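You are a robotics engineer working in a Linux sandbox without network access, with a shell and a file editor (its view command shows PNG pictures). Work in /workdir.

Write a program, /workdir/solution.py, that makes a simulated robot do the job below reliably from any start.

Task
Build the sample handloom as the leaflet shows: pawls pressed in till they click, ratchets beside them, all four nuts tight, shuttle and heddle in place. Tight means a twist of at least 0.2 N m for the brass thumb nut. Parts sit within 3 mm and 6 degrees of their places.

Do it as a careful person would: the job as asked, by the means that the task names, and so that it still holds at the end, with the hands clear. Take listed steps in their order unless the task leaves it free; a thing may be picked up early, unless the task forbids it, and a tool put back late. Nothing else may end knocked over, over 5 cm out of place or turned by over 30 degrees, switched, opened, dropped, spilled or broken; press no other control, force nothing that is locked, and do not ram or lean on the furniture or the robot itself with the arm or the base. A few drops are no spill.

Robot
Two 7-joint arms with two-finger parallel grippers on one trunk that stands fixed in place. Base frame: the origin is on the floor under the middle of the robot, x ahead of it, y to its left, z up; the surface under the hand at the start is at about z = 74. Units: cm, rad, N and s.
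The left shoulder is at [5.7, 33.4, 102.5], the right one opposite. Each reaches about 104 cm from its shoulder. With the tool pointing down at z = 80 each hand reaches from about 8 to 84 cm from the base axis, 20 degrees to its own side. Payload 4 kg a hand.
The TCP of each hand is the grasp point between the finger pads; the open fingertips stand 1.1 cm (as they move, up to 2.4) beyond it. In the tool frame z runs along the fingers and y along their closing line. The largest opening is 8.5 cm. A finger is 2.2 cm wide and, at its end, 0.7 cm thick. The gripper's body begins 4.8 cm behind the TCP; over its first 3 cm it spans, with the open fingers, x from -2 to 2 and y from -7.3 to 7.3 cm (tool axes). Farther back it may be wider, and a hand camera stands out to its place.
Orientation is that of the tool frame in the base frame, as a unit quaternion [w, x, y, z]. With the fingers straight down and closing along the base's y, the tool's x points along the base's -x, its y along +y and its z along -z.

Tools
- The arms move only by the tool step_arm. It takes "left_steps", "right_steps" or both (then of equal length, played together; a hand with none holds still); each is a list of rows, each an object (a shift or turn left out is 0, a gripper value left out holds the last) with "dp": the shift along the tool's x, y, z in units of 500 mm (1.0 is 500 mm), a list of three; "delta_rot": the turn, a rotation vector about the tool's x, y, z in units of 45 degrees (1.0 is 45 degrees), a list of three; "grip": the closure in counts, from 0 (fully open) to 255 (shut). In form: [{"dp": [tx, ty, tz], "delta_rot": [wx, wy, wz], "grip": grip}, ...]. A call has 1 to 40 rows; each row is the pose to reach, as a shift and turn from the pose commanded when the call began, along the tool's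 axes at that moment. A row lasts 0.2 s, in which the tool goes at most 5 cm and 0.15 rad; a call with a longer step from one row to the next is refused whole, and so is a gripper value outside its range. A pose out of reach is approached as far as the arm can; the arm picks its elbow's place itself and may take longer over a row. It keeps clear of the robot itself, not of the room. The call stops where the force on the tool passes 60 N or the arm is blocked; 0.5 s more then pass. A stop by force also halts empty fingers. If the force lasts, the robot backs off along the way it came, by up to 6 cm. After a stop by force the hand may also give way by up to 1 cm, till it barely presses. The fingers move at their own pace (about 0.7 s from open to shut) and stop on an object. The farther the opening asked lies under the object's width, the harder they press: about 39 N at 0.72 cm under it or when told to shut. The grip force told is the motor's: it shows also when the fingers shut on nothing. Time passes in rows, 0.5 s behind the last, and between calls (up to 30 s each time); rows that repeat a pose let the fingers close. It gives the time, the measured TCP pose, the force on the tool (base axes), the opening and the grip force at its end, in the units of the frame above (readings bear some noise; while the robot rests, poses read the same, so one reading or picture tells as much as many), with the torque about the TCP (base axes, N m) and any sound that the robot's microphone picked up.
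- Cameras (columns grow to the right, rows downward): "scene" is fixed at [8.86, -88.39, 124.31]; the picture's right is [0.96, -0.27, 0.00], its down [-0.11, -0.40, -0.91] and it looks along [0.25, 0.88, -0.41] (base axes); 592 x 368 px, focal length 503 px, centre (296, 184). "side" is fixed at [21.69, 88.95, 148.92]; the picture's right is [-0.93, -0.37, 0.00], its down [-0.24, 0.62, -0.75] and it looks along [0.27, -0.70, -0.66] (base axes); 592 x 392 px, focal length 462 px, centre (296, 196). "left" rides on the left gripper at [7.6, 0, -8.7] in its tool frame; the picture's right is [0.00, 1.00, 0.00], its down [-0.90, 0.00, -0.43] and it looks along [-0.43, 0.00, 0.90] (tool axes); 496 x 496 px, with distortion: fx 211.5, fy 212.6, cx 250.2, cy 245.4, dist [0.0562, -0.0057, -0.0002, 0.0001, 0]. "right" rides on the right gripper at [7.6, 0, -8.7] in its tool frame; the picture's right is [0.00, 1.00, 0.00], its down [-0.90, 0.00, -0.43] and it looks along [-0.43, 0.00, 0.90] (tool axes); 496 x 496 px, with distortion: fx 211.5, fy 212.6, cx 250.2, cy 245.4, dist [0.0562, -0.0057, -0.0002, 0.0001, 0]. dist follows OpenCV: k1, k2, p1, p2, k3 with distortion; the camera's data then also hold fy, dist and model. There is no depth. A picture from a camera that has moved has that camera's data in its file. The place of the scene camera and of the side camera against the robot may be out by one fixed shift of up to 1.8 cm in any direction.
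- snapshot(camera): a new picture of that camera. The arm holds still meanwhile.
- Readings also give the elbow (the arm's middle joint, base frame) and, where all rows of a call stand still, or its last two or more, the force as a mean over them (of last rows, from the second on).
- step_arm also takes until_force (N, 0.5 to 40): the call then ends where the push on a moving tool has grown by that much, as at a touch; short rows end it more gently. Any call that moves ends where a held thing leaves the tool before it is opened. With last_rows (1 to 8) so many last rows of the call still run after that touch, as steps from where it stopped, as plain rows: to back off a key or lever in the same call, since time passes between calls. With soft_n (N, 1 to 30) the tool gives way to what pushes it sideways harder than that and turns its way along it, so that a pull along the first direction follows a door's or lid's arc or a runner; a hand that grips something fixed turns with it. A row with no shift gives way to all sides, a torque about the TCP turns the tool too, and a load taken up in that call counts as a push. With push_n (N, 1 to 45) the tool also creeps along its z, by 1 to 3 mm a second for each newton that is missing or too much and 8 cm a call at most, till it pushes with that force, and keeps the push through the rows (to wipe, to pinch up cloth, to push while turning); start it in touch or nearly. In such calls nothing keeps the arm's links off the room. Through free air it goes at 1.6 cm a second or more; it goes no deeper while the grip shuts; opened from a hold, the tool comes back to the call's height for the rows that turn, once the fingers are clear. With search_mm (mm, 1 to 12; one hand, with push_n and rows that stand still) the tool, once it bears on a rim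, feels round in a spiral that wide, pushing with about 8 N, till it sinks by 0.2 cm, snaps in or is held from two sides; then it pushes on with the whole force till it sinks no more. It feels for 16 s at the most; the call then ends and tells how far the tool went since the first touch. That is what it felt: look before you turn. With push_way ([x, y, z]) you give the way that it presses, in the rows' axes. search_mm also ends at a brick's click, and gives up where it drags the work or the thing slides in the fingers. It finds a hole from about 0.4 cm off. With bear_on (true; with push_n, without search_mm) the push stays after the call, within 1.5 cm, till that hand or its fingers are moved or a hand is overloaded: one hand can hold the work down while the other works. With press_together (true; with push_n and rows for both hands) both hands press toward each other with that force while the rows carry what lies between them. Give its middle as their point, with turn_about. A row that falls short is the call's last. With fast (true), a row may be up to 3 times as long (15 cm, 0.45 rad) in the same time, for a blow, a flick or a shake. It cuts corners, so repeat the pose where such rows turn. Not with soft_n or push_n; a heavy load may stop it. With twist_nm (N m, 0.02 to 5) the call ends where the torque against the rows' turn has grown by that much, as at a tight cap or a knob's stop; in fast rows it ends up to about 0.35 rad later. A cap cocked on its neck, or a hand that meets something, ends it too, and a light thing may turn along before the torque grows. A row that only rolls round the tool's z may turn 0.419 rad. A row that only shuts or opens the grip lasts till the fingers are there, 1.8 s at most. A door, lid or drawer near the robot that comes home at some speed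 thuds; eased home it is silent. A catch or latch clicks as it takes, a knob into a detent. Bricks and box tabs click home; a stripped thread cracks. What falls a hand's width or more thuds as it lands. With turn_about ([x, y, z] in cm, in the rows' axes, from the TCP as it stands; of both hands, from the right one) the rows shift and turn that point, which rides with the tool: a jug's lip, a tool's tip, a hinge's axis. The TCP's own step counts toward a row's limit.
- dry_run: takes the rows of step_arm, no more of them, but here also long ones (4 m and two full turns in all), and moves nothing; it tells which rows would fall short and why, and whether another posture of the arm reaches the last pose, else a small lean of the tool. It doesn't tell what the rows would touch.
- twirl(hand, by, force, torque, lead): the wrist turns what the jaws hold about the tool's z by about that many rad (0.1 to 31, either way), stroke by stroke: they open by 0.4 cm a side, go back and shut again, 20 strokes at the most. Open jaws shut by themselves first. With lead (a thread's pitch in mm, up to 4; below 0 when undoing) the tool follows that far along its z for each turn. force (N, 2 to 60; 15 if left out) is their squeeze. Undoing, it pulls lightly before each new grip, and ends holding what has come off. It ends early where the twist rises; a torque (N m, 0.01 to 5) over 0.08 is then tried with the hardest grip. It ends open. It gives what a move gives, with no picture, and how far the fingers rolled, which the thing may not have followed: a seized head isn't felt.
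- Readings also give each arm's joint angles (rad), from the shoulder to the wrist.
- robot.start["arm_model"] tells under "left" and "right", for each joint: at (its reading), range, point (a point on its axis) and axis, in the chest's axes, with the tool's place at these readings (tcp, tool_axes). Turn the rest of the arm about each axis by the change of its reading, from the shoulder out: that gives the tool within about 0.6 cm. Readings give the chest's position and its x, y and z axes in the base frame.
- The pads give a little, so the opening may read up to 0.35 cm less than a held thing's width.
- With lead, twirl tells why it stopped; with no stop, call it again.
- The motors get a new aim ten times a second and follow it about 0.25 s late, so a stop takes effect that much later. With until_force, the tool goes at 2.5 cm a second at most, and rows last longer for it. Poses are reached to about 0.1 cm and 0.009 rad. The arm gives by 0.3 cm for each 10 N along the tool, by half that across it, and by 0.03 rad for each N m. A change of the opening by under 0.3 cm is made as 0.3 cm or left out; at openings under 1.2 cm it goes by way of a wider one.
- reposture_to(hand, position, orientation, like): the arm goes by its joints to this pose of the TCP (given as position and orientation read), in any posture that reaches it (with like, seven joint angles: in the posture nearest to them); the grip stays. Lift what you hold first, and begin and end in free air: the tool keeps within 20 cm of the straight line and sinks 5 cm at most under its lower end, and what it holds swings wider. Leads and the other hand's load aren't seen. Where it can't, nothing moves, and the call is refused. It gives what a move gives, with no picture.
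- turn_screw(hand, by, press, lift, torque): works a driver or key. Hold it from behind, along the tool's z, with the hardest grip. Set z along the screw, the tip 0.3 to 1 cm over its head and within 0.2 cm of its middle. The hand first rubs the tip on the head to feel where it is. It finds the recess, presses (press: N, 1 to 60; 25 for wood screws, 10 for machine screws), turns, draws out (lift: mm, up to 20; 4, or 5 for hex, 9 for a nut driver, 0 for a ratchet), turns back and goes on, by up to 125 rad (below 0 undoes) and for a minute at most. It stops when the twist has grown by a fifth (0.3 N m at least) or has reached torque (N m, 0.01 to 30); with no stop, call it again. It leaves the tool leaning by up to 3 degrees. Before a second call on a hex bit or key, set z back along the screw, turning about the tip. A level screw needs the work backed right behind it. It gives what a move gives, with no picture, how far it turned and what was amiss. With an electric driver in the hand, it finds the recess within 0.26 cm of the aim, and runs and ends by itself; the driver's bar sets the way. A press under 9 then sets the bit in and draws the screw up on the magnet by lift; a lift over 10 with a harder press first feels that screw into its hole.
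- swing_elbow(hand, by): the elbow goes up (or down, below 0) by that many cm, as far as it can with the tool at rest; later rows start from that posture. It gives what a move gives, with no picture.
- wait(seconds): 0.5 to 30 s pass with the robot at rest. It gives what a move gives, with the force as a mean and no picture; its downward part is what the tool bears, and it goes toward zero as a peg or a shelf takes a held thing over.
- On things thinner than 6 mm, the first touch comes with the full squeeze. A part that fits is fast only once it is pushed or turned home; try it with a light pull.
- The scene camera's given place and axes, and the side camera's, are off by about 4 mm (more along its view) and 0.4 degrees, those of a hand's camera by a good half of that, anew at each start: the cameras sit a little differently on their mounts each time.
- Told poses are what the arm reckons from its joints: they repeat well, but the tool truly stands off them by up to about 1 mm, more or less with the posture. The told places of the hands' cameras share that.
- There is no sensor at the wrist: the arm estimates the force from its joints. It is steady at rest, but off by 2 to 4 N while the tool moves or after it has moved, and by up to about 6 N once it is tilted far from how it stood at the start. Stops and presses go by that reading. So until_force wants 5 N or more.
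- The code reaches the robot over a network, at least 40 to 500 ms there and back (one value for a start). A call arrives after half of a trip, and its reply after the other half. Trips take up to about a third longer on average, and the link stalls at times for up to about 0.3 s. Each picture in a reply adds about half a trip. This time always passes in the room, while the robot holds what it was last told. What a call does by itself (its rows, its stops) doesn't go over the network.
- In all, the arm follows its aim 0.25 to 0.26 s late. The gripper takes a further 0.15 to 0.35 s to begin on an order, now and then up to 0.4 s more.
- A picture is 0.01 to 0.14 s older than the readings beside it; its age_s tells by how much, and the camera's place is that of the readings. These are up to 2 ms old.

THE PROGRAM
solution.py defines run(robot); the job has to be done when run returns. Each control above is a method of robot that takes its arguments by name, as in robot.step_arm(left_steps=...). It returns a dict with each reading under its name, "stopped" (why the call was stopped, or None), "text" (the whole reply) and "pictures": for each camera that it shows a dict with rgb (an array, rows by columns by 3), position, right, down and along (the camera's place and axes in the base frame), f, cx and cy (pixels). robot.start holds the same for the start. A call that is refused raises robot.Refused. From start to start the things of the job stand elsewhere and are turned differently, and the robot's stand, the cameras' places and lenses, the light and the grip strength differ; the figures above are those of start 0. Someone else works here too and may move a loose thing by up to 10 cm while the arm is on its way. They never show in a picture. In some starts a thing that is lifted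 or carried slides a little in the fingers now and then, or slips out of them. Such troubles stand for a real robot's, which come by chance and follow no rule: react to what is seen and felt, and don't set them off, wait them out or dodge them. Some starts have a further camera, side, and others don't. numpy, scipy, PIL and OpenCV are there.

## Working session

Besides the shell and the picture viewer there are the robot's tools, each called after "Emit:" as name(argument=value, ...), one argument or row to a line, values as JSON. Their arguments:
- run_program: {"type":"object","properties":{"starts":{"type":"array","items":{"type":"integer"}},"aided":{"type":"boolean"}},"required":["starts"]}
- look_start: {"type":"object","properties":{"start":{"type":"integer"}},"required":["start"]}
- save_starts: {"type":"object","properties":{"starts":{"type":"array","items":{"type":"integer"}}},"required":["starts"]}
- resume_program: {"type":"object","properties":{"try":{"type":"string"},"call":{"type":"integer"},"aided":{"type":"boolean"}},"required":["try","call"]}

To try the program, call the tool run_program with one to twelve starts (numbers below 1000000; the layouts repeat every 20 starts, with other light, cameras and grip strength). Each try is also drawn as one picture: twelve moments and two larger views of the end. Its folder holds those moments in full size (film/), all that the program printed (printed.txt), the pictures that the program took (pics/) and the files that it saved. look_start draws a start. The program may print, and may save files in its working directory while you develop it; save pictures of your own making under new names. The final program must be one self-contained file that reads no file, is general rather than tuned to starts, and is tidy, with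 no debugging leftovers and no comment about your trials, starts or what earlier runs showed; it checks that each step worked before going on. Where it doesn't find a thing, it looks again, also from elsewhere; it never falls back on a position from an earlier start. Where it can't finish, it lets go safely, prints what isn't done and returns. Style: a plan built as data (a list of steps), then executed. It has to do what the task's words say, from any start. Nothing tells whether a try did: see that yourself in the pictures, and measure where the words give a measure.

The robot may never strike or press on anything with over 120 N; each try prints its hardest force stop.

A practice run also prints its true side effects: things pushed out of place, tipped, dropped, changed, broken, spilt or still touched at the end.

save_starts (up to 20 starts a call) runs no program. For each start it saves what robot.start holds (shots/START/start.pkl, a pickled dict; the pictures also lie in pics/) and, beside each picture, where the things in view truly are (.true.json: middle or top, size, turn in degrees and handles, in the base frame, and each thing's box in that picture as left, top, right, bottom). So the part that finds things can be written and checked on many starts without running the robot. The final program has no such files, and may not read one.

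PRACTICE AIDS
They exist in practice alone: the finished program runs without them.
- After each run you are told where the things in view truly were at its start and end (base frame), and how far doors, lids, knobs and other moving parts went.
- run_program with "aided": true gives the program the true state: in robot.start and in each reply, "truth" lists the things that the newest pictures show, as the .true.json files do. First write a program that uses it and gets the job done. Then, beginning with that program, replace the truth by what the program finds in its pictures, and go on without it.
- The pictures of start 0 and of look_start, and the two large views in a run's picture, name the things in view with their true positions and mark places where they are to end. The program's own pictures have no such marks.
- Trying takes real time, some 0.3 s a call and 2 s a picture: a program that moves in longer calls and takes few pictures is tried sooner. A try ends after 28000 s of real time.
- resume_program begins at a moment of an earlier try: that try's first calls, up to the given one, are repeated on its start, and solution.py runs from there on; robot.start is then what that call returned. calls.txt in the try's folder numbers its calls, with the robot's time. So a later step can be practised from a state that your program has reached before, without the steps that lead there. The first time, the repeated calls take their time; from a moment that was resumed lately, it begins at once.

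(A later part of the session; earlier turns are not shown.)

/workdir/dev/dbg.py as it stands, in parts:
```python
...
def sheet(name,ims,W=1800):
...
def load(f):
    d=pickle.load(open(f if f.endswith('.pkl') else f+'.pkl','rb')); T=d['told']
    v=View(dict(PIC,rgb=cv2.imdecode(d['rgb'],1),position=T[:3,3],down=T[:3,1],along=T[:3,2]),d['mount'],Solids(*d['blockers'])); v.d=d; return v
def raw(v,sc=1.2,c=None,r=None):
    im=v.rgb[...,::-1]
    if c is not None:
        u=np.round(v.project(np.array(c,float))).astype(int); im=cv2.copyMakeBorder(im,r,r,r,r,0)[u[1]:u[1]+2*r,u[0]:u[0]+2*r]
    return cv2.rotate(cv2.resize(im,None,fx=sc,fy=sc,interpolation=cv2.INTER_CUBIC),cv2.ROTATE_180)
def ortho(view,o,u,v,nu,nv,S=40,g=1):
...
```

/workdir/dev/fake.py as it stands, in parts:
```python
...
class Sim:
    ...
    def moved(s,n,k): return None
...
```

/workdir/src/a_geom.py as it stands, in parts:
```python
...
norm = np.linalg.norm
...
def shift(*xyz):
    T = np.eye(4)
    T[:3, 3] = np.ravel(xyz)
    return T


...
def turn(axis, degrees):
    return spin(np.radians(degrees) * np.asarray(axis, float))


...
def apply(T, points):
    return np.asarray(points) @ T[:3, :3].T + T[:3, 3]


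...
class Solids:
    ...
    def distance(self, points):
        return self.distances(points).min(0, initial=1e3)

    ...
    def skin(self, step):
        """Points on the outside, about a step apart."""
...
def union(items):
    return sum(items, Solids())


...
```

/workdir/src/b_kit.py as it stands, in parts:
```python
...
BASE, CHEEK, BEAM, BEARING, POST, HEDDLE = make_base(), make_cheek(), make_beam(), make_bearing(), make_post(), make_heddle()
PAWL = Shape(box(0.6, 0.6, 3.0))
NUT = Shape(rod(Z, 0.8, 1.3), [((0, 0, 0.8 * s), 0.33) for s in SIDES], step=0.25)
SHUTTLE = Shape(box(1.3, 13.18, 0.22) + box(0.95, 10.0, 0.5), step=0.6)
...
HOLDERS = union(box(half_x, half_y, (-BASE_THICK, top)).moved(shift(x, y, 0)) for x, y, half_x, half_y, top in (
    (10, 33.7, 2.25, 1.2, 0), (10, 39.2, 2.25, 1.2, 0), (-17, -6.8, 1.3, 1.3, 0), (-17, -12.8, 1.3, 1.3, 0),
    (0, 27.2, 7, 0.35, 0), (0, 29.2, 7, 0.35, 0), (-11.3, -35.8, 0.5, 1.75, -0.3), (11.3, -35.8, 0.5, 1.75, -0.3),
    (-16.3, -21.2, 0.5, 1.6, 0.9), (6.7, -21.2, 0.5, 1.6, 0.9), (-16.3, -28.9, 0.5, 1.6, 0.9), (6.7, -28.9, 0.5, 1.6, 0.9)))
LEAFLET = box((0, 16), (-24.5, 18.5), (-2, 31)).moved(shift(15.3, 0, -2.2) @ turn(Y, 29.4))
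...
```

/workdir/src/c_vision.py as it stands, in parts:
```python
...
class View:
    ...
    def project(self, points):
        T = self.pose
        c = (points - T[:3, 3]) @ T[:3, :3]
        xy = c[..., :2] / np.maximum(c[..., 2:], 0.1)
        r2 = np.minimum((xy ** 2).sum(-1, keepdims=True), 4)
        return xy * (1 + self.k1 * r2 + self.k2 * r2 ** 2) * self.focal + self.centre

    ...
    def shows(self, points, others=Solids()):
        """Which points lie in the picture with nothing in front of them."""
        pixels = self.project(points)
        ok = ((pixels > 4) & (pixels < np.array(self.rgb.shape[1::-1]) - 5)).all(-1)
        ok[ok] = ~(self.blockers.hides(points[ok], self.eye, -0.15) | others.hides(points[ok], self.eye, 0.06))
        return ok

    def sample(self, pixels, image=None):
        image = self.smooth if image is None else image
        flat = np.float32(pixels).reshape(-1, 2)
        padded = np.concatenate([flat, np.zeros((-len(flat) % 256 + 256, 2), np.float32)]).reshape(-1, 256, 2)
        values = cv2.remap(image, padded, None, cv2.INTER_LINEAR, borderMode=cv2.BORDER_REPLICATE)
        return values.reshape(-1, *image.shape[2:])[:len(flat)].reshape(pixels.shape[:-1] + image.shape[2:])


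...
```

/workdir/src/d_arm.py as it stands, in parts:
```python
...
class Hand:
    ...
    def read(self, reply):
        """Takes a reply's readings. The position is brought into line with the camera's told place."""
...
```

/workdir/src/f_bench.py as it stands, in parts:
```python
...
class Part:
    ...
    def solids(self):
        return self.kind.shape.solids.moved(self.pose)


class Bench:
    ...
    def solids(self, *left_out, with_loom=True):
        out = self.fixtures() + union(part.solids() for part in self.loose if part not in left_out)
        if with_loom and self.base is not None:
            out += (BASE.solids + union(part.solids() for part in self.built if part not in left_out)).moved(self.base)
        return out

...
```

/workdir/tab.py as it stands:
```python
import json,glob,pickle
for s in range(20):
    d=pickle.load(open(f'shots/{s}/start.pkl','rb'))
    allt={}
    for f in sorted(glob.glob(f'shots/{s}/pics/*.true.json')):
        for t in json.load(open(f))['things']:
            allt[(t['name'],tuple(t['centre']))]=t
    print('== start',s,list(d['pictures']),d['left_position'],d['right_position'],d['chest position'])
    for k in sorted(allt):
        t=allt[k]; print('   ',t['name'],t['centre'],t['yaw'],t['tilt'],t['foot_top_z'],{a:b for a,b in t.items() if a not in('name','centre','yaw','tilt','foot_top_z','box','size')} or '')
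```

Emit:
run_program(
  starts=[0,3,10,15,17,4],
  aided=true,
)

```text
start 0: the program ran to its end; ended at 92 s after 53 calls; force stops 0; side effects: none; picture: runs/015_start0/film.png
truly, at the start (base frame, cm): loom cheek middle [44.5, 25.0, 77.3], turned -90.0 degrees; heddle block middle [29.3, 27.7, 77.5], turned -28.0 degrees; loom cheek middle [48.0, 30.3, 77.3], turned 88.0 degrees; heddle block middle [64.8, 47.9, 75.0], turned 69.0 degrees; warp beam middle [41.2, -13.9, 77.2], turned -90.0 degrees; cloth beam middle [41.2, -21.6, 77.2], turned -90.0 degrees; bearing block middle [28.3, 39.8, 75.5], turned 81.0 degrees; bearing block middle [28.5, 46.1, 75.5], turned -89.0 degrees; bearing block middle [45.5, 41.0, 75.5], turned -90.0 degrees; bearing block middle [25.9, 34.3, 75.5], turned 76.0 degrees; rigid heddle middle [44.5, 35.5, 79.2], turned 0.0 degrees; orange stick shuttle middle [44.5, -28.5, 76.2], turned 0.0 degrees; ratchet pawl middle [27.5, 0.5, 78.0], turned -90.0 degrees; ratchet pawl middle [27.5, -5.5, 78.0], turned -90.0 degrees; brass thumb nut middle [32.3, -34.1, 75.6], turned 168.0 degrees; brass thumb nut middle [40.9, -37.4, 75.6], turned -172.0 degrees
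truly, at the end (base frame, cm): loom cheek middle [44.5, 25.0, 77.3], turned -90.0 degrees; heddle block middle [29.3, 27.7, 77.5], turned -28.0 degrees; loom cheek middle [48.0, 30.3, 77.3], turned 88.0 degrees; heddle block middle [64.8, 47.9, 75.0], turned 69.0 degrees; warp beam middle [41.2, -13.9, 77.2], turned -90.0 degrees; cloth beam middle [41.2, -21.6, 77.2], turned -90.0 degrees; bearing block middle [28.3, 39.8, 75.5], turned 81.0 degrees; bearing block middle [28.5, 46.1, 75.5], turned -89.0 degrees; bearing block middle [45.5, 41.0, 75.5], turned -90.0 degrees; bearing block middle [25.9, 34.3, 75.5], turned 76.0 degrees; rigid heddle middle [44.5, 35.5, 79.2], turned 0.0 degrees; orange stick shuttle middle [44.5, -28.5, 76.2], turned 0.0 degrees; ratchet pawl middle [27.5, 0.5, 78.0], turned -90.0 degrees; ratchet pawl middle [27.5, -5.5, 78.0], turned -90.0 degrees; brass thumb nut middle [32.3, -34.1, 75.6], turned 168.0 degrees; brass thumb nut middle [40.9, -37.4, 75.6], turned -172.0 degrees
right [44.46  7.19 76.45 -0.14  0.    0.  ] [ 0.02  0.16  0.37 -0.08 -0.03 -0.08] 0.838662592660137 [-0.02 -0.12 -0.04] [0.03 0.03 0.03]
left [44.62  7.38 76.47  0.07  0.   -0.  ] [-0.07  0.06  0.03 -0.01 -0.06  0.  ] 0.7551088669410824 [0.08 0.04 0.  ] [0.02 0.04 0.02]
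real 101.4243414402008 robot 92.3

start 3: the program ran to its end; ended at 92 s after 53 calls; force stops 0; side effects: none; picture: runs/015_start3/film.png
truly, at the start (base frame, cm): loom cheek middle [49.5, 20.0, 77.3], turned -90.0 degrees; heddle block middle [57.7, 38.8, 77.6], turned -126.0 degrees; loom cheek middle [49.5, 25.2, 77.3], turned -90.0 degrees; heddle block middle [65.6, 43.4, 76.7], turned -19.0 degrees; warp beam middle [46.1, -18.9, 77.2], turned -90.0 degrees; cloth beam middle [46.1, -26.6, 77.2], turned -90.0 degrees; bearing block middle [32.5, 40.9, 75.5], turned -83.0 degrees; bearing block middle [40.7, 41.8, 75.5], turned 123.0 degrees; bearing block middle [36.1, 34.5, 75.5], turned -114.0 degrees; bearing block middle [49.2, 41.1, 75.5], turned 9.0 degrees; rigid heddle middle [49.5, 30.5, 79.2], turned 0.0 degrees; orange stick shuttle middle [49.5, -33.5, 76.2], turned 0.0 degrees; ratchet pawl middle [32.5, -4.5, 78.0], turned -90.0 degrees; ratchet pawl middle [32.5, -10.5, 78.0], turned -90.0 degrees; brass thumb nut middle [37.0, -44.6, 74.9], turned -71.0 degrees; brass thumb nut middle [49.2, -44.9, 75.3], turned 4.0 degrees
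truly, at the end (base frame, cm): loom cheek middle [49.5, 20.0, 77.3], turned -90.0 degrees; heddle block middle [57.7, 38.8, 77.6], turned -126.0 degrees; loom cheek middle [49.5, 25.2, 77.3], turned -90.0 degrees; heddle block middle [65.6, 43.4, 76.7], turned -19.0 degrees; warp beam middle [46.1, -18.9, 77.2], turned -90.0 degrees; cloth beam middle [46.1, -26.6, 77.2], turned -90.0 degrees; bearing block middle [32.5, 40.9, 75.5], turned -83.0 degrees; bearing block middle [40.7, 41.8, 75.5], turned 123.0 degrees; bearing block middle [36.1, 34.5, 75.5], turned -114.0 degrees; bearing block middle [49.2, 41.1, 75.5], turned 9.0 degrees; rigid heddle middle [49.5, 30.5, 79.2], turned 0.0 degrees; orange stick shuttle middle [49.5, -33.5, 76.2], turned 0.0 degrees; ratchet pawl middle [32.5, -4.5, 78.0], turned -90.0 degrees; ratchet pawl middle [32.5, -10.5, 78.0], turned -90.0 degrees; brass thumb nut middle [37.0, -44.6, 74.9], turned -71.0 degrees; brass thumb nut middle [49.2, -44.9, 75.3], turned 4.0 degrees
right [49.61  2.44 76.42  0.32 -0.01  0.02] [-0.17  0.12 -0.1  -0.35 -0.14 -0.01] 0.7898278045753829 [ 0.04  0.14 -0.04] [0.03 0.03 0.01]
left [49.5   2.37 76.44  0.44  0.01  0.03] [ 0.03 -0.01  0.04  0.09  0.08  0.15] 0.7441875215577516 [-0.04 -0.07  0.05] [0.02 0.04 0.01]
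real 99.22969627380371 robot 92.3

start 10: the program ran to its end; ended at 91 s after 53 calls; force stops 0; side effects: none; picture: runs/015_start10/film.png
truly, at the start (base frame, cm): loom cheek middle [60.6, 20.5, 77.3], turned -94.0 degrees; heddle block middle [70.0, 33.6, 77.5], turned -91.0 degrees; loom cheek middle [64.5, 25.2, 77.3], turned -90.0 degrees; heddle block middle [80.9, 41.0, 76.7], turned -75.0 degrees; warp beam middle [61.2, -18.9, 77.2], turned -90.0 degrees; cloth beam middle [61.2, -26.6, 77.2], turned -90.0 degrees; bearing block middle [55.7, 39.0, 75.5], turned -171.0 degrees; bearing block middle [45.8, 34.1, 75.5], turned -69.0 degrees; bearing block middle [66.2, 38.0, 75.5], turned 92.0 degrees; bearing block middle [65.5, 41.5, 75.5], turned -90.0 degrees; rigid heddle middle [64.5, 30.5, 79.2], turned 0.0 degrees; orange stick shuttle middle [64.5, -33.5, 76.2], turned 0.0 degrees; ratchet pawl middle [47.5, -4.5, 78.0], turned -90.0 degrees; ratchet pawl middle [47.5, -10.5, 78.0], turned -90.0 degrees; brass thumb nut middle [53.7, -45.4, 74.8], turned 59.0 degrees; brass thumb nut middle [64.0, -44.2, 75.2], turned 17.0 degrees
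truly, at the end (base frame, cm): loom cheek middle [60.6, 20.5, 77.3], turned -94.0 degrees; heddle block middle [70.0, 33.6, 77.5], turned -91.0 degrees; loom cheek middle [64.5, 25.2, 77.3], turned -90.0 degrees; heddle block middle [80.9, 41.0, 76.7], turned -75.0 degrees; warp beam middle [61.2, -18.9, 77.2], turned -90.0 degrees; cloth beam middle [61.2, -26.6, 77.2], turned -90.0 degrees; bearing block middle [55.7, 39.0, 75.5], turned -171.0 degrees; bearing block middle [45.8, 34.1, 75.5], turned -69.0 degrees; bearing block middle [66.2, 38.0, 75.5], turned 92.0 degrees; bearing block middle [65.5, 41.5, 75.5], turned -90.0 degrees; rigid heddle middle [64.5, 30.5, 79.2], turned 0.0 degrees; orange stick shuttle middle [64.5, -33.5, 76.2], turned 0.0 degrees; ratchet pawl middle [47.5, -4.5, 78.0], turned -90.0 degrees; ratchet pawl middle [47.5, -10.5, 78.0], turned -90.0 degrees; brass thumb nut middle [53.7, -45.4, 74.8], turned 59.0 degrees; brass thumb nut middle [64.0, -44.2, 75.2], turned 17.0 degrees
right [64.48  2.21 76.33 -0.21 -0.    0.03] [ 0.15  0.04  0.44  0.38 -0.01  0.16] 0.8122584030817512 [-0.14 -0.07 -0.05] [0.01 0.04 0.02]
left [64.61  2.35 76.6  -0.27  0.01  0.01] [-0.01 -0.16 -0.21  0.17 -0.03  0.29] 0.8571128320290545 [0.11 0.   0.05] [0.02 0.03 0.01]
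real 104.0152428150177 robot 90.9

start 15: the program ran to its end; ended at 117 s after 53 calls; force stops 0; side effects: none; picture: runs/015_start15/film.png
truly, at the start (base frame, cm): loom cheek middle [64.5, 30.0, 77.3], turned -90.0 degrees; heddle block middle [59.3, 44.6, 77.5], turned -40.0 degrees; loom cheek middle [64.5, 35.2, 77.3], turned -90.0 degrees; heddle block middle [79.8, 51.5, 76.7], turned 165.0 degrees; warp beam middle [61.2, -8.9, 77.2], turned -90.0 degrees; cloth beam middle [61.2, -16.6, 77.2], turned -90.0 degrees; bearing block middle [49.8, 41.8, 75.5], turned -169.0 degrees; bearing block middle [56.8, 54.1, 75.5], turned -139.0 degrees; bearing block middle [65.5, 46.0, 75.5], turned -90.0 degrees; bearing block middle [45.9, 31.6, 75.5], turned 45.0 degrees; rigid heddle middle [64.5, 40.5, 79.2], turned 0.0 degrees; orange stick shuttle middle [64.5, -23.5, 76.2], turned 0.0 degrees; ratchet pawl middle [47.5, 5.5, 78.0], turned -90.0 degrees; ratchet pawl middle [47.5, -0.5, 78.0], turned -90.0 degrees; brass thumb nut middle [54.3, -30.8, 75.6], turned -176.0 degrees; brass thumb nut middle [58.9, -35.1, 74.8], turned 155.0 degrees
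truly, at the end (base frame, cm): loom cheek middle [64.5, 30.0, 77.3], turned -90.0 degrees; heddle block middle [59.3, 44.6, 77.5], turned -40.0 degrees; loom cheek middle [64.5, 35.2, 77.3], turned -90.0 degrees; heddle block middle [79.8, 51.5, 76.7], turned 165.0 degrees; warp beam middle [61.2, -8.9, 77.2], turned -90.0 degrees; cloth beam middle [61.2, -16.6, 77.2], turned -90.0 degrees; bearing block middle [49.8, 41.8, 75.5], turned -169.0 degrees; bearing block middle [56.8, 54.1, 75.5], turned -139.0 degrees; bearing block middle [65.5, 46.0, 75.5], turned -90.0 degrees; bearing block middle [45.9, 31.6, 75.5], turned 45.0 degrees; rigid heddle middle [64.5, 40.5, 79.2], turned 0.0 degrees; orange stick shuttle middle [64.5, -23.5, 76.2], turned 0.0 degrees; ratchet pawl middle [47.5, 5.5, 78.0], turned -90.0 degrees; ratchet pawl middle [47.5, -0.5, 78.0], turned -90.0 degrees; brass thumb nut middle [54.3, -30.8, 75.6], turned -176.0 degrees; brass thumb nut middle [58.9, -35.1, 74.8], turned 155.0 degrees
right [64.39 12.21 76.42  0.11 -0.01  0.01] [-0.13  0.21 -0.31 -0.07  0.02 -0.39] 0.8484888438865046 [-0.12 -0.07 -0.05] [0.02 0.03 0.03]
left [64.56 12.33 76.53 -0.13  0.01  0.02] [-0.03  0.06 -0.2  -0.04 -0.09  0.09] 0.8473322330851083 [0.11 0.01 0.06] [0.02 0.05 0.01]
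real 122.44366574287415 robot 116.4

start 17: the program ran to its end; ended at 85 s after 53 calls; force stops 0; side effects: none; picture: runs/015_start17/film.png
truly, at the start (base frame, cm): loom cheek middle [59.5, 20.0, 77.3], turned -90.0 degrees; heddle block middle [69.5, 36.0, 77.7], turned 90.0 degrees; loom cheek middle [59.5, 25.2, 77.3], turned -90.0 degrees; heddle block middle [76.0, 35.7, 76.7], turned -77.0 degrees; warp beam middle [56.2, -18.9, 77.2], turned -90.0 degrees; cloth beam middle [56.2, -26.6, 77.2], turned -90.0 degrees; bearing block middle [58.8, 35.7, 75.5], turned 109.0 degrees; bearing block middle [49.5, 44.5, 75.5], turned 88.0 degrees; bearing block middle [44.0, 40.3, 75.5], turned 5.0 degrees; bearing block middle [58.5, 41.1, 75.5], turned -66.0 degrees; rigid heddle middle [59.5, 30.5, 79.2], turned 0.0 degrees; orange stick shuttle middle [59.5, -33.5, 76.2], turned 0.0 degrees; ratchet pawl middle [42.5, -4.5, 78.0], turned -90.0 degrees; ratchet pawl middle [42.5, -10.5, 78.0], turned -90.0 degrees; brass thumb nut middle [52.3, -44.3, 75.2], turned -4.0 degrees; brass thumb nut middle [59.8, -45.5, 75.3], turned 8.0 degrees
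truly, at the end (base frame, cm): loom cheek middle [59.5, 20.0, 77.3], turned -90.0 degrees; heddle block middle [69.5, 36.0, 77.7], turned 90.0 degrees; loom cheek middle [59.5, 25.2, 77.3], turned -90.0 degrees; heddle block middle [76.0, 35.7, 76.7], turned -77.0 degrees; warp beam middle [56.2, -18.9, 77.2], turned -90.0 degrees; cloth beam middle [56.2, -26.6, 77.2], turned -90.0 degrees; bearing block middle [58.8, 35.7, 75.5], turned 109.0 degrees; bearing block middle [49.5, 44.5, 75.5], turned 88.0 degrees; bearing block middle [44.0, 40.3, 75.5], turned 5.0 degrees; bearing block middle [58.5, 41.1, 75.5], turned -66.0 degrees; rigid heddle middle [59.5, 30.5, 79.2], turned 0.0 degrees; orange stick shuttle middle [59.5, -33.5, 76.2], turned 0.0 degrees; ratchet pawl middle [42.5, -4.5, 78.0], turned -90.0 degrees; ratchet pawl middle [42.5, -10.5, 78.0], turned -90.0 degrees; brass thumb nut middle [52.3, -44.3, 75.2], turned -4.0 degrees; brass thumb nut middle [59.8, -45.5, 75.3], turned 8.0 degrees
right [59.62  2.21 76.43  0.12 -0.02  0.01] [-0.04  0.01 -0.25 -0.05 -0.13  0.05] 0.8377278270016525 [ 0.07 -0.08 -0.05] [0.02 0.02 0.02]
left [59.39  2.44 76.53 -0.12  0.01  0.03] [-0.17  0.   -0.15 -0.01 -0.31  0.28] 0.8254048751316145 [-0.01  0.09  0.05] [0.04 0.01 0.03]
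real 95.72531962394714 robot 84.5

start 4: the program ran to its end; ended at 84 s after 53 calls; force stops 0; side effects: none; picture: runs/015_start4/film.png
truly, at the start (base frame, cm): loom cheek middle [44.5, 15.0, 77.3], turned -90.0 degrees; heddle block middle [34.7, 32.6, 77.5], turned -75.0 degrees; loom cheek middle [44.5, 20.2, 77.3], turned -90.0 degrees; heddle block middle [61.8, 26.6, 76.7], turned 36.0 degrees; warp beam middle [41.2, -23.9, 77.2], turned -90.0 degrees; cloth beam middle [41.2, -31.6, 77.2], turned -90.0 degrees; bearing block middle [36.3, 28.5, 75.5], turned -92.0 degrees; bearing block middle [28.2, 40.4, 75.3], turned -144.0 degrees; bearing block middle [45.5, 31.0, 75.5], turned -90.0 degrees; bearing block middle [25.3, 30.7, 75.5], turned 177.0 degrees; rigid heddle middle [44.5, 25.5, 79.2], turned 0.0 degrees; orange stick shuttle middle [44.5, -38.5, 76.2], turned 0.0 degrees; ratchet pawl middle [27.5, -9.5, 78.0], turned -90.0 degrees; ratchet pawl middle [27.5, -15.5, 78.0], turned -90.0 degrees; brass thumb nut middle [30.3, -46.0, 75.6], turned 26.0 degrees; brass thumb nut middle [36.0, -50.0, 75.3], turned -171.0 degrees
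truly, at the end (base frame, cm): loom cheek middle [44.5, 15.0, 77.3], turned -90.0 degrees; heddle block middle [34.7, 32.6, 77.5], turned -75.0 degrees; loom cheek middle [44.5, 20.2, 77.3], turned -90.0 degrees; heddle block middle [61.8, 26.6, 76.7], turned 36.0 degrees; warp beam middle [41.2, -23.9, 77.2], turned -90.0 degrees; cloth beam middle [41.2, -31.6, 77.2], turned -90.0 degrees; bearing block middle [36.3, 28.5, 75.5], turned -92.0 degrees; bearing block middle [28.2, 40.4, 75.3], turned -144.0 degrees; bearing block middle [45.5, 31.0, 75.5], turned -90.0 degrees; bearing block middle [25.3, 30.7, 75.5], turned 177.0 degrees; rigid heddle middle [44.5, 25.5, 79.2], turned 0.0 degrees; orange stick shuttle middle [44.5, -38.5, 76.2], turned 0.0 degrees; ratchet pawl middle [27.5, -9.5, 78.0], turned -90.0 degrees; ratchet pawl middle [27.5, -15.5, 78.0], turned -90.0 degrees; brass thumb nut middle [30.3, -46.0, 75.6], turned 26.0 degrees; brass thumb nut middle [36.0, -50.0, 75.3], turned -171.0 degrees
right [44.44 -2.55 76.46  0.21  0.01 -0.  ] [ 0.05  0.1   0.17 -0.07 -0.12  0.16] 0.769907485941802 [-0.04  0.13 -0.04] [0.03 0.02 0.02]
left [44.48 -2.78 76.53  0.11  0.01  0.02] [ 0.15 -0.   -0.02  0.03  0.1   0.07] 0.7874539363692824 [ 0.   -0.1   0.06] [0.02 0.03 0.02]
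real 98.60011053085327 robot 83.6
```

```bash
cd /workdir && ls -la --time-style=full-iso runs/015_start*/printed.txt runs/015_start*/over00.pkl && ls runs/015_start0 && cat > /tmp/a.py <<'E'
exec(open('/workdir/dev/dbg.py').read())
fs=sorted(_g.glob('/workdir/runs/015_start0/over*.pkl'))
sheet('a',[raw(load(f),0.9) for f in fs])
E
python3 /tmp/a.py
```

```text
-rw-r--r-- 1 agent agent 413795 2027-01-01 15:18:06.119536005 +0000 runs/015_start0/over00.pkl
-rw-r--r-- 1 agent agent    305 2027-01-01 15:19:43.504971480 +0000 runs/015_start0/printed.txt
-rw-r--r-- 1 agent agent 377318 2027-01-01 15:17:42.277954310 +0000 runs/015_start10/over00.pkl
-rw-r--r-- 1 agent agent    306 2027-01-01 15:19:18.916093351 +0000 runs/015_start10/printed.txt
-rw-r--r-- 1 agent agent 352800 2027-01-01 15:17:42.480090369 +0000 runs/015_start15/over00.pkl
-rw-r--r-- 1 agent agent    308 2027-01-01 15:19:37.112093914 +0000 runs/015_start15/printed.txt
-rw-r--r-- 1 agent agent 364214 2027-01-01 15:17:43.797941971 +0000 runs/015_start17/over00.pkl
-rw-r--r-- 1 agent agent    309 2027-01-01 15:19:10.848093102 +0000 runs/015_start17/printed.txt
-rw-r--r-- 1 agent agent 349237 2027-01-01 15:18:06.709550202 +0000 runs/015_start3/over00.pkl
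-rw-r--r-- 1 agent agent    309 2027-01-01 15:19:41.124094038 +0000 runs/015_start3/printed.txt
-rw-r--r-- 1 agent agent 398726 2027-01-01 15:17:40.756090316 +0000 runs/015_start4/over00.pkl
-rw-r--r-- 1 agent agent    308 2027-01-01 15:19:12.616093156 +0000 runs/015_start4/printed.txt
call14.pkl
call15.pkl
call16.pkl
call17.pkl
calls.txt
calr04.pkl
calr05.pkl
calr06.pkl
calr07.pkl
film
film.png
over00.pkl
over01.pkl
over02.pkl
over03.pkl
pics
printed.txt
solution.py
surl18.pkl
surl19.pkl
surl20.pkl
surl21.pkl
surl22.pkl
surl23.pkl
surl24.pkl
surr08.pkl
surr09.pkl
surr10.pkl
surr11.pkl
surr12.pkl
surr13.pkl
```

View /workdir/v/a.png

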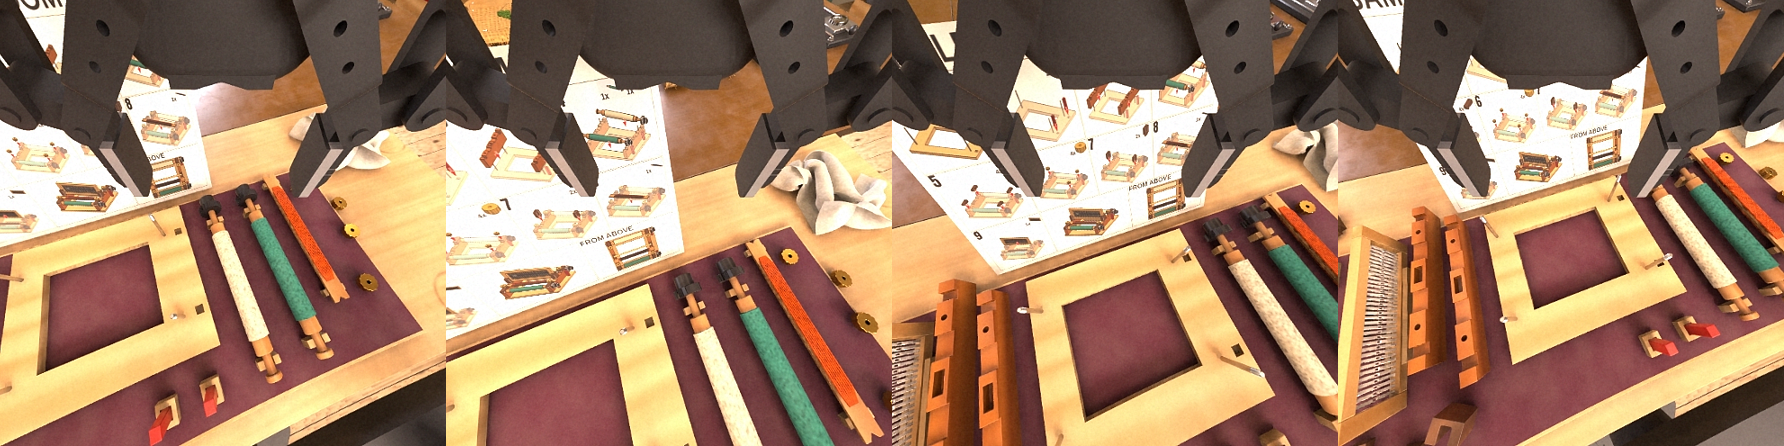

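```bash
cd /workdir && cat > /tmp/a.py <<'E'
exec(open('/workdir/dev/dbg.py').read())
fs=sorted(_g.glob('/workdir/runs/015_start3/sur*.pkl'))
sheet('a',[raw(load(f),0.8) for f in fs],2000)
E
python3 /tmp/a.py
```

```text
(no output)
```

View /workdir/v/a.png

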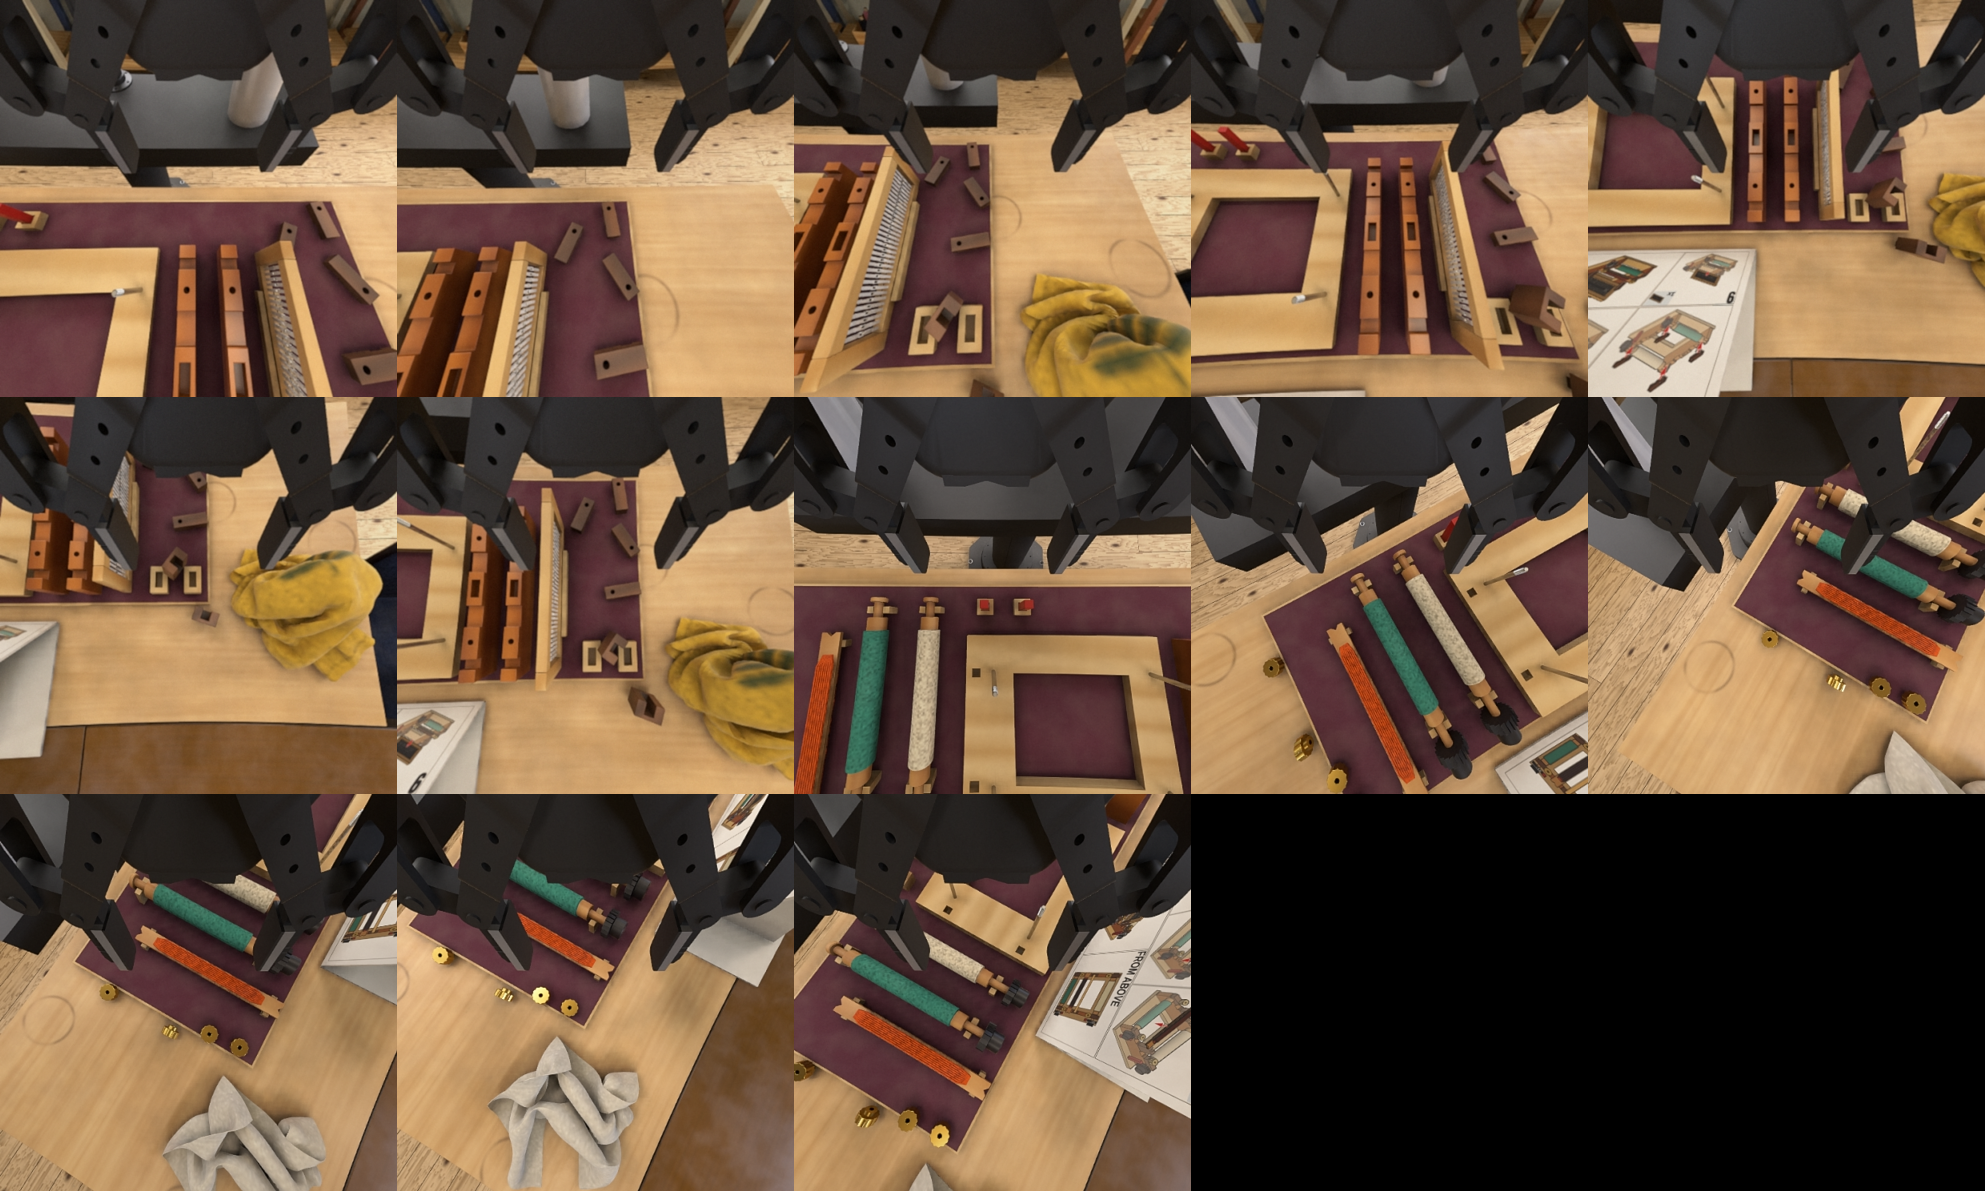

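```bash
cd /workdir && python3 tab.py | grep -A18 -E "== start (19) " | cut -c1-170; cat > /tmp/a.py <<'E'
exec(open('/workdir/dev/dbg.py').read())
ims=[]
for r in ['015_start0','015_start3','015_start4','015_start10','015_start15','015_start17','014_start19']:
    v=load(f'/workdir/runs/{r}/surl20');C=v.d['C']
    ims.append(ortho(v,C+(-2,38,-1),(0,-1,0),(1,0,0),20,42,12,100))
for r in ['015_start0','015_start3','015_start4','015_start10','015_start15','015_start17','014_start19']:
    v=load(f'/workdir/runs/{r}/surr11');C=v.d['C']
    ims.append(ortho(v,C+(0,-42,-1),(0,-1,0),(1,0,0),20,38,12,100))
sheet('a',ims,1700)
E
python3 /tmp/a.py
```

```text
== start 19 ['scene', 'right', 'left', 'side'] [53.42, 9.86, 100.41] [45.11, -30.34, 108.05] [0.0, -0.0, 102.48]
    bearing block [27.0, 13.1, 75.5] -59.0 0 [74.8, 76.2] 
    bearing block [30.8, 31.4, 75.5] 120.0 0 [74.8, 76.2] 
    bearing block [39.1, 40.9, 75.1] -103.0 37 [73.9, 76.3] 
    bearing block [39.7, 31.4, 75.5] 179.0 0 [74.8, 76.2] 
    brass thumb nut [32.0, -49.4, 74.9] 26.0 11 [73.8, 76.1] 
    brass thumb nut [43.3, -48.3, 75.6] 177.0 0 [74.8, 76.4] 
    cloth beam [41.2, -31.6, 77.2] -90.0 90 [74.6, 79.8] 
    heddle block [60.7, 37.6, 75.2] -143.0 94 [74.0, 76.4] 
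    heddle block [63.9, 35.0, 76.7] 114.0 0 [74.0, 79.4] 
    loom cheek [44.5, 15.0, 77.3] -90.0 0 [74.8, 79.8] 
    loom cheek [44.5, 20.2, 77.3] -90.0 0 [74.8, 79.8] 
    orange stick shuttle [44.5, -38.5, 76.2] 0.0 0 [75.5, 76.9] 
    ratchet pawl [27.5, -15.5, 78.0] -90.0 0 [75.0, 81.0] 
    ratchet pawl [27.5, -9.5, 78.0] -90.0 0 [75.0, 81.0] 
    rigid heddle [44.5, 25.5, 79.2] 0.0 0 [74.8, 83.6] 
    warp beam [41.2, -23.9, 77.2] -90.0 90 [74.6, 79.8] 
```

View /workdir/v/a.png

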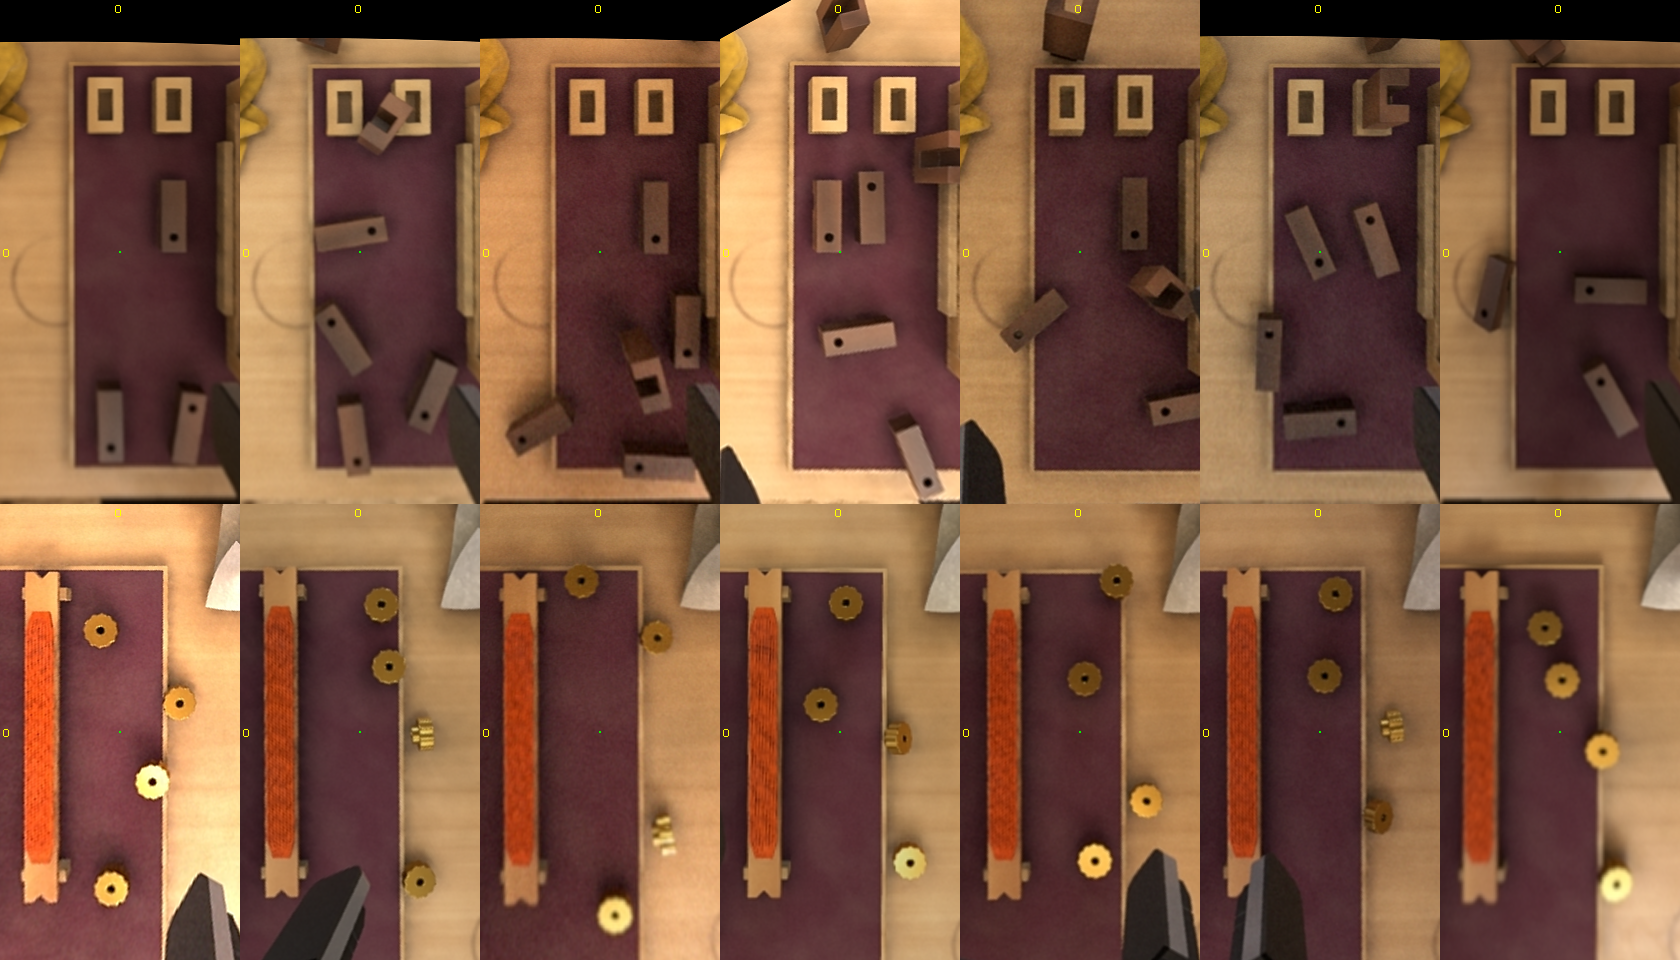

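```bash
cd /workdir && cat > dev/gt.py <<'E'
import json,glob
RUNS={0:'015_start0',3:'015_start3',4:'015_start4',10:'015_start10',15:'015_start15',17:'015_start17',19:'014_start19'}
def truth(k):
    tr={}
    for f in glob.glob(f'/workdir/shots/{k%20}/pics/*.true.json'):
        for t in json.load(open(f))['things']: tr[(t['name'],tuple(t['centre']))]=t
    return list(tr.values())
def views(k,tag): return [load(f) for f in sorted(glob.glob(f'/workdir/runs/{RUNS[k]}/{tag}*.pkl'))]
def gt(k):
    "rough true poses in my frames; tilted ones flagged"
    out=[]
    for t in truth(k):
        n,c,y,tl=t['name'],np.array(t['centre']),t['yaw'],t['tilt']
        if n=='bearing block': out.append(('bearing',BEARING,shift(c)@turn(Z,y+90),tl))
        elif n=='heddle block': out.append(('post',POST,shift(c)@turn(Z,y-90),tl))
        elif n=='loom cheek': out.append(('cheek',CHEEK,shift(c)@turn(Z,y+90),tl))
        elif n=='brass thumb nut': out.append(('nut',NUT,shift(c),tl))
        elif n=='ratchet pawl': out.append(('pawl',PAWL,shift(c)@turn(Z,y+90),tl))
        elif n=='rigid heddle': out.append(('heddle',HEDDLE,shift(c)@turn(Z,y+90),tl))
        elif n.endswith('shuttle'): out.append(('shuttle',SHUTTLE,shift(c)@turn(Z,y+90),tl))
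        elif n.endswith('beam'): out.append((n.split()[0],BEAM,shift(c+(-1.45,0,0))@turn(Z,90),0))
    return out
E
cat > /tmp/a.py <<'E'
exec(open('/workdir/dev/dbg.py').read());exec(open('/workdir/dev/gt.py').read())
import collections
S=collections.defaultdict(list);rng=np.random.default_rng(0)
def inner(shape,n=400,m=0.2):
    lo,hi=shape.skin.min(0),shape.skin.max(0);p=rng.uniform(lo,hi,(20000,3));return p[shape.solids.distance(p)<-m][:n]
for k in RUNS:
    G=gt(k)
    for h in 'lr':
        cal=views(k,'cal'+h);C=cal[0].d['C'];T=shift(C)
        ring=C+np.array([(x,y,0) for x in np.arange(-11,11.1,1) for y in np.arange(-12,12.1,1) if abs(x)>8.5 or abs(y)>10])
        win=C+np.array([(x,y,-1.6) for x in np.arange(-4,4.1,1) for y in np.arange(-5,5.1,1)])
        wood=np.median(np.concatenate([v.sample(v.project(ring[v.shows(ring)])) for v in cal]),0)
        felt=np.median(np.concatenate([v.sample(v.project(win[v.shows(win)])) for v in cal]),0)
        print(k,h,wood.round(),felt.round(),np.log(wood/felt).round(2))
        for v in cal+views(k,'sur'+h):
            def add(n,p,oth):
                p=p[v.shows(p,oth)]
                if len(p): S[n].append(np.c_[v.sample(v.project(p)),np.tile(np.r_[wood,felt,k],(len(p),1))])
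            allS=lambda i:union(g[1].solids.moved(g[2]) for j,g in enumerate(G) if j!=i)+(HOLDERS+LEAFLET).moved(T)
            for i,(n,sh,P,tl) in enumerate(G):
                if tl>3: continue
                p=inner(sh,60,0.3 if n!='shuttle' else 0.25)
                if sh is BEAM or sh is SHUTTLE: p=p[abs(p[:,1])<7.5]
                if n=='nut': p=p[norm(p[:,:2],axis=1)>0.6]*(1,1,0)+(0,0,0.7)
                add(n,apply(P,p),allS(i))
            add('base',ring[::4],allS(-1))
            p=C+np.c_[rng.uniform(-20,13,200),rng.uniform(-39,41,200),np.full(200,-1.6)]
            o=allS(-1)+BASE.solids.moved(T);p=p[o.distance(p)>0.7];add('felt',p,o)
            p=C+np.c_[rng.uniform(-22,5,50),rng.choice([-1,1],50)*rng.uniform(52,58,50),np.full(50,-2.4)];add('table',p,o)
S={n:np.concatenate(a) for n,a in S.items()};pickle.dump(S,open('/tmp/S.pkl','wb'))
for n,a in S.items():
    f=np.log((a[:,:3]+8)/(a[:,3:6]+8));F=np.c_[f[:,1],f[:,0]-f[:,1],f[:,2]-f[:,1]]
    print(n.ljust(8),len(a),*[np.percentile(F[:,i],[3,20,50,80,97]).round(2) for i in range(3)])
E
python3 /tmp/a.py
```

```text
0 l [201. 151.  93.] [96. 51. 54.] [0.74 1.08 0.55]
0 r [254. 213. 131.] [143.  74.  76.] [0.58 1.06 0.54]
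3 l [212. 167. 108.] [102.  57.  62.] [0.73 1.08 0.56]
3 r [208. 164. 106.] [97. 54. 60.] [0.76 1.11 0.57]
4 l [213. 149.  88.] [100.  49.  49.] [0.76 1.11 0.58]
4 r [194. 141.  81.] [90. 45. 44.] [0.77 1.13 0.6 ]
10 l [246. 190. 120.] [119.  65.  68.] [0.73 1.07 0.57]
10 r [202. 155.  95.] [97. 52. 54.] [0.73 1.09 0.57]
15 l [185. 138.  82.] [85. 45. 46.] [0.77 1.12 0.58]
15 r [177. 127.  74.] [82. 41. 41.] [0.77 1.12 0.58]
17 l [182. 145.  96.] [83. 46. 53.] [0.79 1.14 0.59]
17 r [164. 124.  80.] [75. 40. 44.] [0.78 1.14 0.59]
19 l [181. 140.  88.] [85. 46. 50.] [0.76 1.12 0.56]
19 r [200. 154.  96.] [95. 52. 56.] [0.75 1.09 0.54]
cheek    9436 [-1.92 -1.5  -1.06 -0.5  -0.27] [0.1  0.26 0.38 0.45 0.56] [-0.59 -0.46 -0.28 -0.06  0.15]
post     4633 [-1.97 -1.41 -1.05 -0.65 -0.23] [-0.16  0.06  0.15  0.21  0.44] [-0.11 -0.01  0.09  0.2   0.36]
warp     3438 [-0.31 -0.01  0.11  0.19  0.28] [-0.16 -0.14 -0.12 -0.11 -0.  ] [0.19 0.21 0.22 0.24 0.26]
cloth    2427 [-0.93 -0.5  -0.35 -0.24 -0.14] [-0.87 -0.85 -0.82 -0.78 -0.64] [0.2  0.22 0.23 0.25 0.27]
bearing  11194 [-1.66 -0.88 -0.7  -0.51 -0.19] [-0.14 -0.02  0.05  0.11  0.25] [0.06 0.16 0.21 0.29 0.36]
heddle   3096 [-1.03 -0.68 -0.44 -0.11  0.1 ] [-0.05  0.01  0.06  0.13  0.21] [-0.19 -0.11 -0.04  0.04  0.21]
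shuttle  2411 [-1.24 -0.97 -0.86 -0.76 -0.65] [0.23 0.59 0.67 0.71 0.81] [-0.61 -0.51 -0.41 -0.28 -0.1 ]
pawl     6598 [-1.8  -1.63 -1.49 -1.19 -0.63] [0.54 0.82 0.99 1.08 1.18] [-0.05  0.03  0.1   0.19  0.32]
base     4342 [-0.24 -0.08 -0.01  0.06  0.14] [-0.05 -0.02 -0.    0.02  0.06] [-0.06 -0.03  0.    0.04  0.08]
felt     5981 [-1.82 -1.35 -1.11 -0.96 -0.41] [-0.07  0.23  0.27  0.31  0.41] [0.16 0.44 0.48 0.51 0.54]
table    1699 [-0.15 -0.05  0.02  0.1   0.23] [-0.08 -0.02  0.    0.01  0.03] [0.   0.03 0.05 0.09 0.19]
nut      1537 [-0.77 -0.57 -0.17  0.28  0.55] [-0.28 -0.17  0.04  0.1   0.25] [-0.57 -0.44 -0.25 -0.05  0.37]
```

```bash
cd /workdir && cat > /tmp/a.py <<'E'
exec(open('/workdir/dev/dbg.py').read());exec(open('/workdir/dev/gt.py').read())
for k in (0,3,15):
    for tag in ('over','sur'):
        o=[]
        for v in views(k,tag):
            r,g,b=np.moveaxis(v.smooth,2,0);m=(b>0.85*g)&(r>1.5*g)&(r<2.6*g)&(g>20)
            f=np.median(v.smooth[m],0);o.append('%d%%:%d,%.2f,%.2f'%(m.mean()*100,f[1],f[0]/f[1],f[2]/f[1]))
        print(k,tag,*o)
E
python3 /tmp/a.py
```

```text
0 over 20%:66,1.89,1.02 17%:63,1.87,1.02 14%:55,1.90,1.00 19%:68,1.89,1.01
0 sur 21%:44,1.85,1.03 13%:43,1.90,1.05 9%:38,1.90,1.03 17%:45,1.87,1.03 7%:42,1.85,1.01 4%:40,1.85,1.02 8%:42,1.88,1.03 26%:58,1.90,1.02 21%:59,1.89,1.04 15%:58,1.84,1.04 10%:63,1.86,1.04 6%:66,1.79,1.02 13%:56,1.85,1.02
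3 over 19%:53,1.77,1.09 19%:45,1.77,1.08 16%:43,1.79,1.08 19%:56,1.76,1.09
3 sur 23%:54,1.76,1.08 13%:52,1.76,1.08 9%:46,1.78,1.07 18%:48,1.77,1.06 10%:46,1.77,1.06 4%:41,1.80,1.07 9%:46,1.78,1.07 26%:40,1.81,1.09 21%:44,1.78,1.09 13%:47,1.74,1.10 10%:43,1.74,1.09 7%:45,1.75,1.10 16%:45,1.75,1.09
15 over 9%:34,1.95,1.00 18%:38,1.95,1.01 15%:39,1.95,1.00 8%:34,1.98,1.00
15 sur 19%:42,1.87,1.02 13%:39,1.89,1.03 8%:38,1.90,1.03 17%:39,1.88,1.02 9%:39,1.86,1.01 5%:38,1.84,1.02 7%:40,1.87,1.02 21%:37,1.94,0.99 16%:36,1.92,1.00 13%:35,1.91,1.03 11%:37,1.90,1.02 6%:34,1.92,1.02 12%:33,1.91,1.02
```

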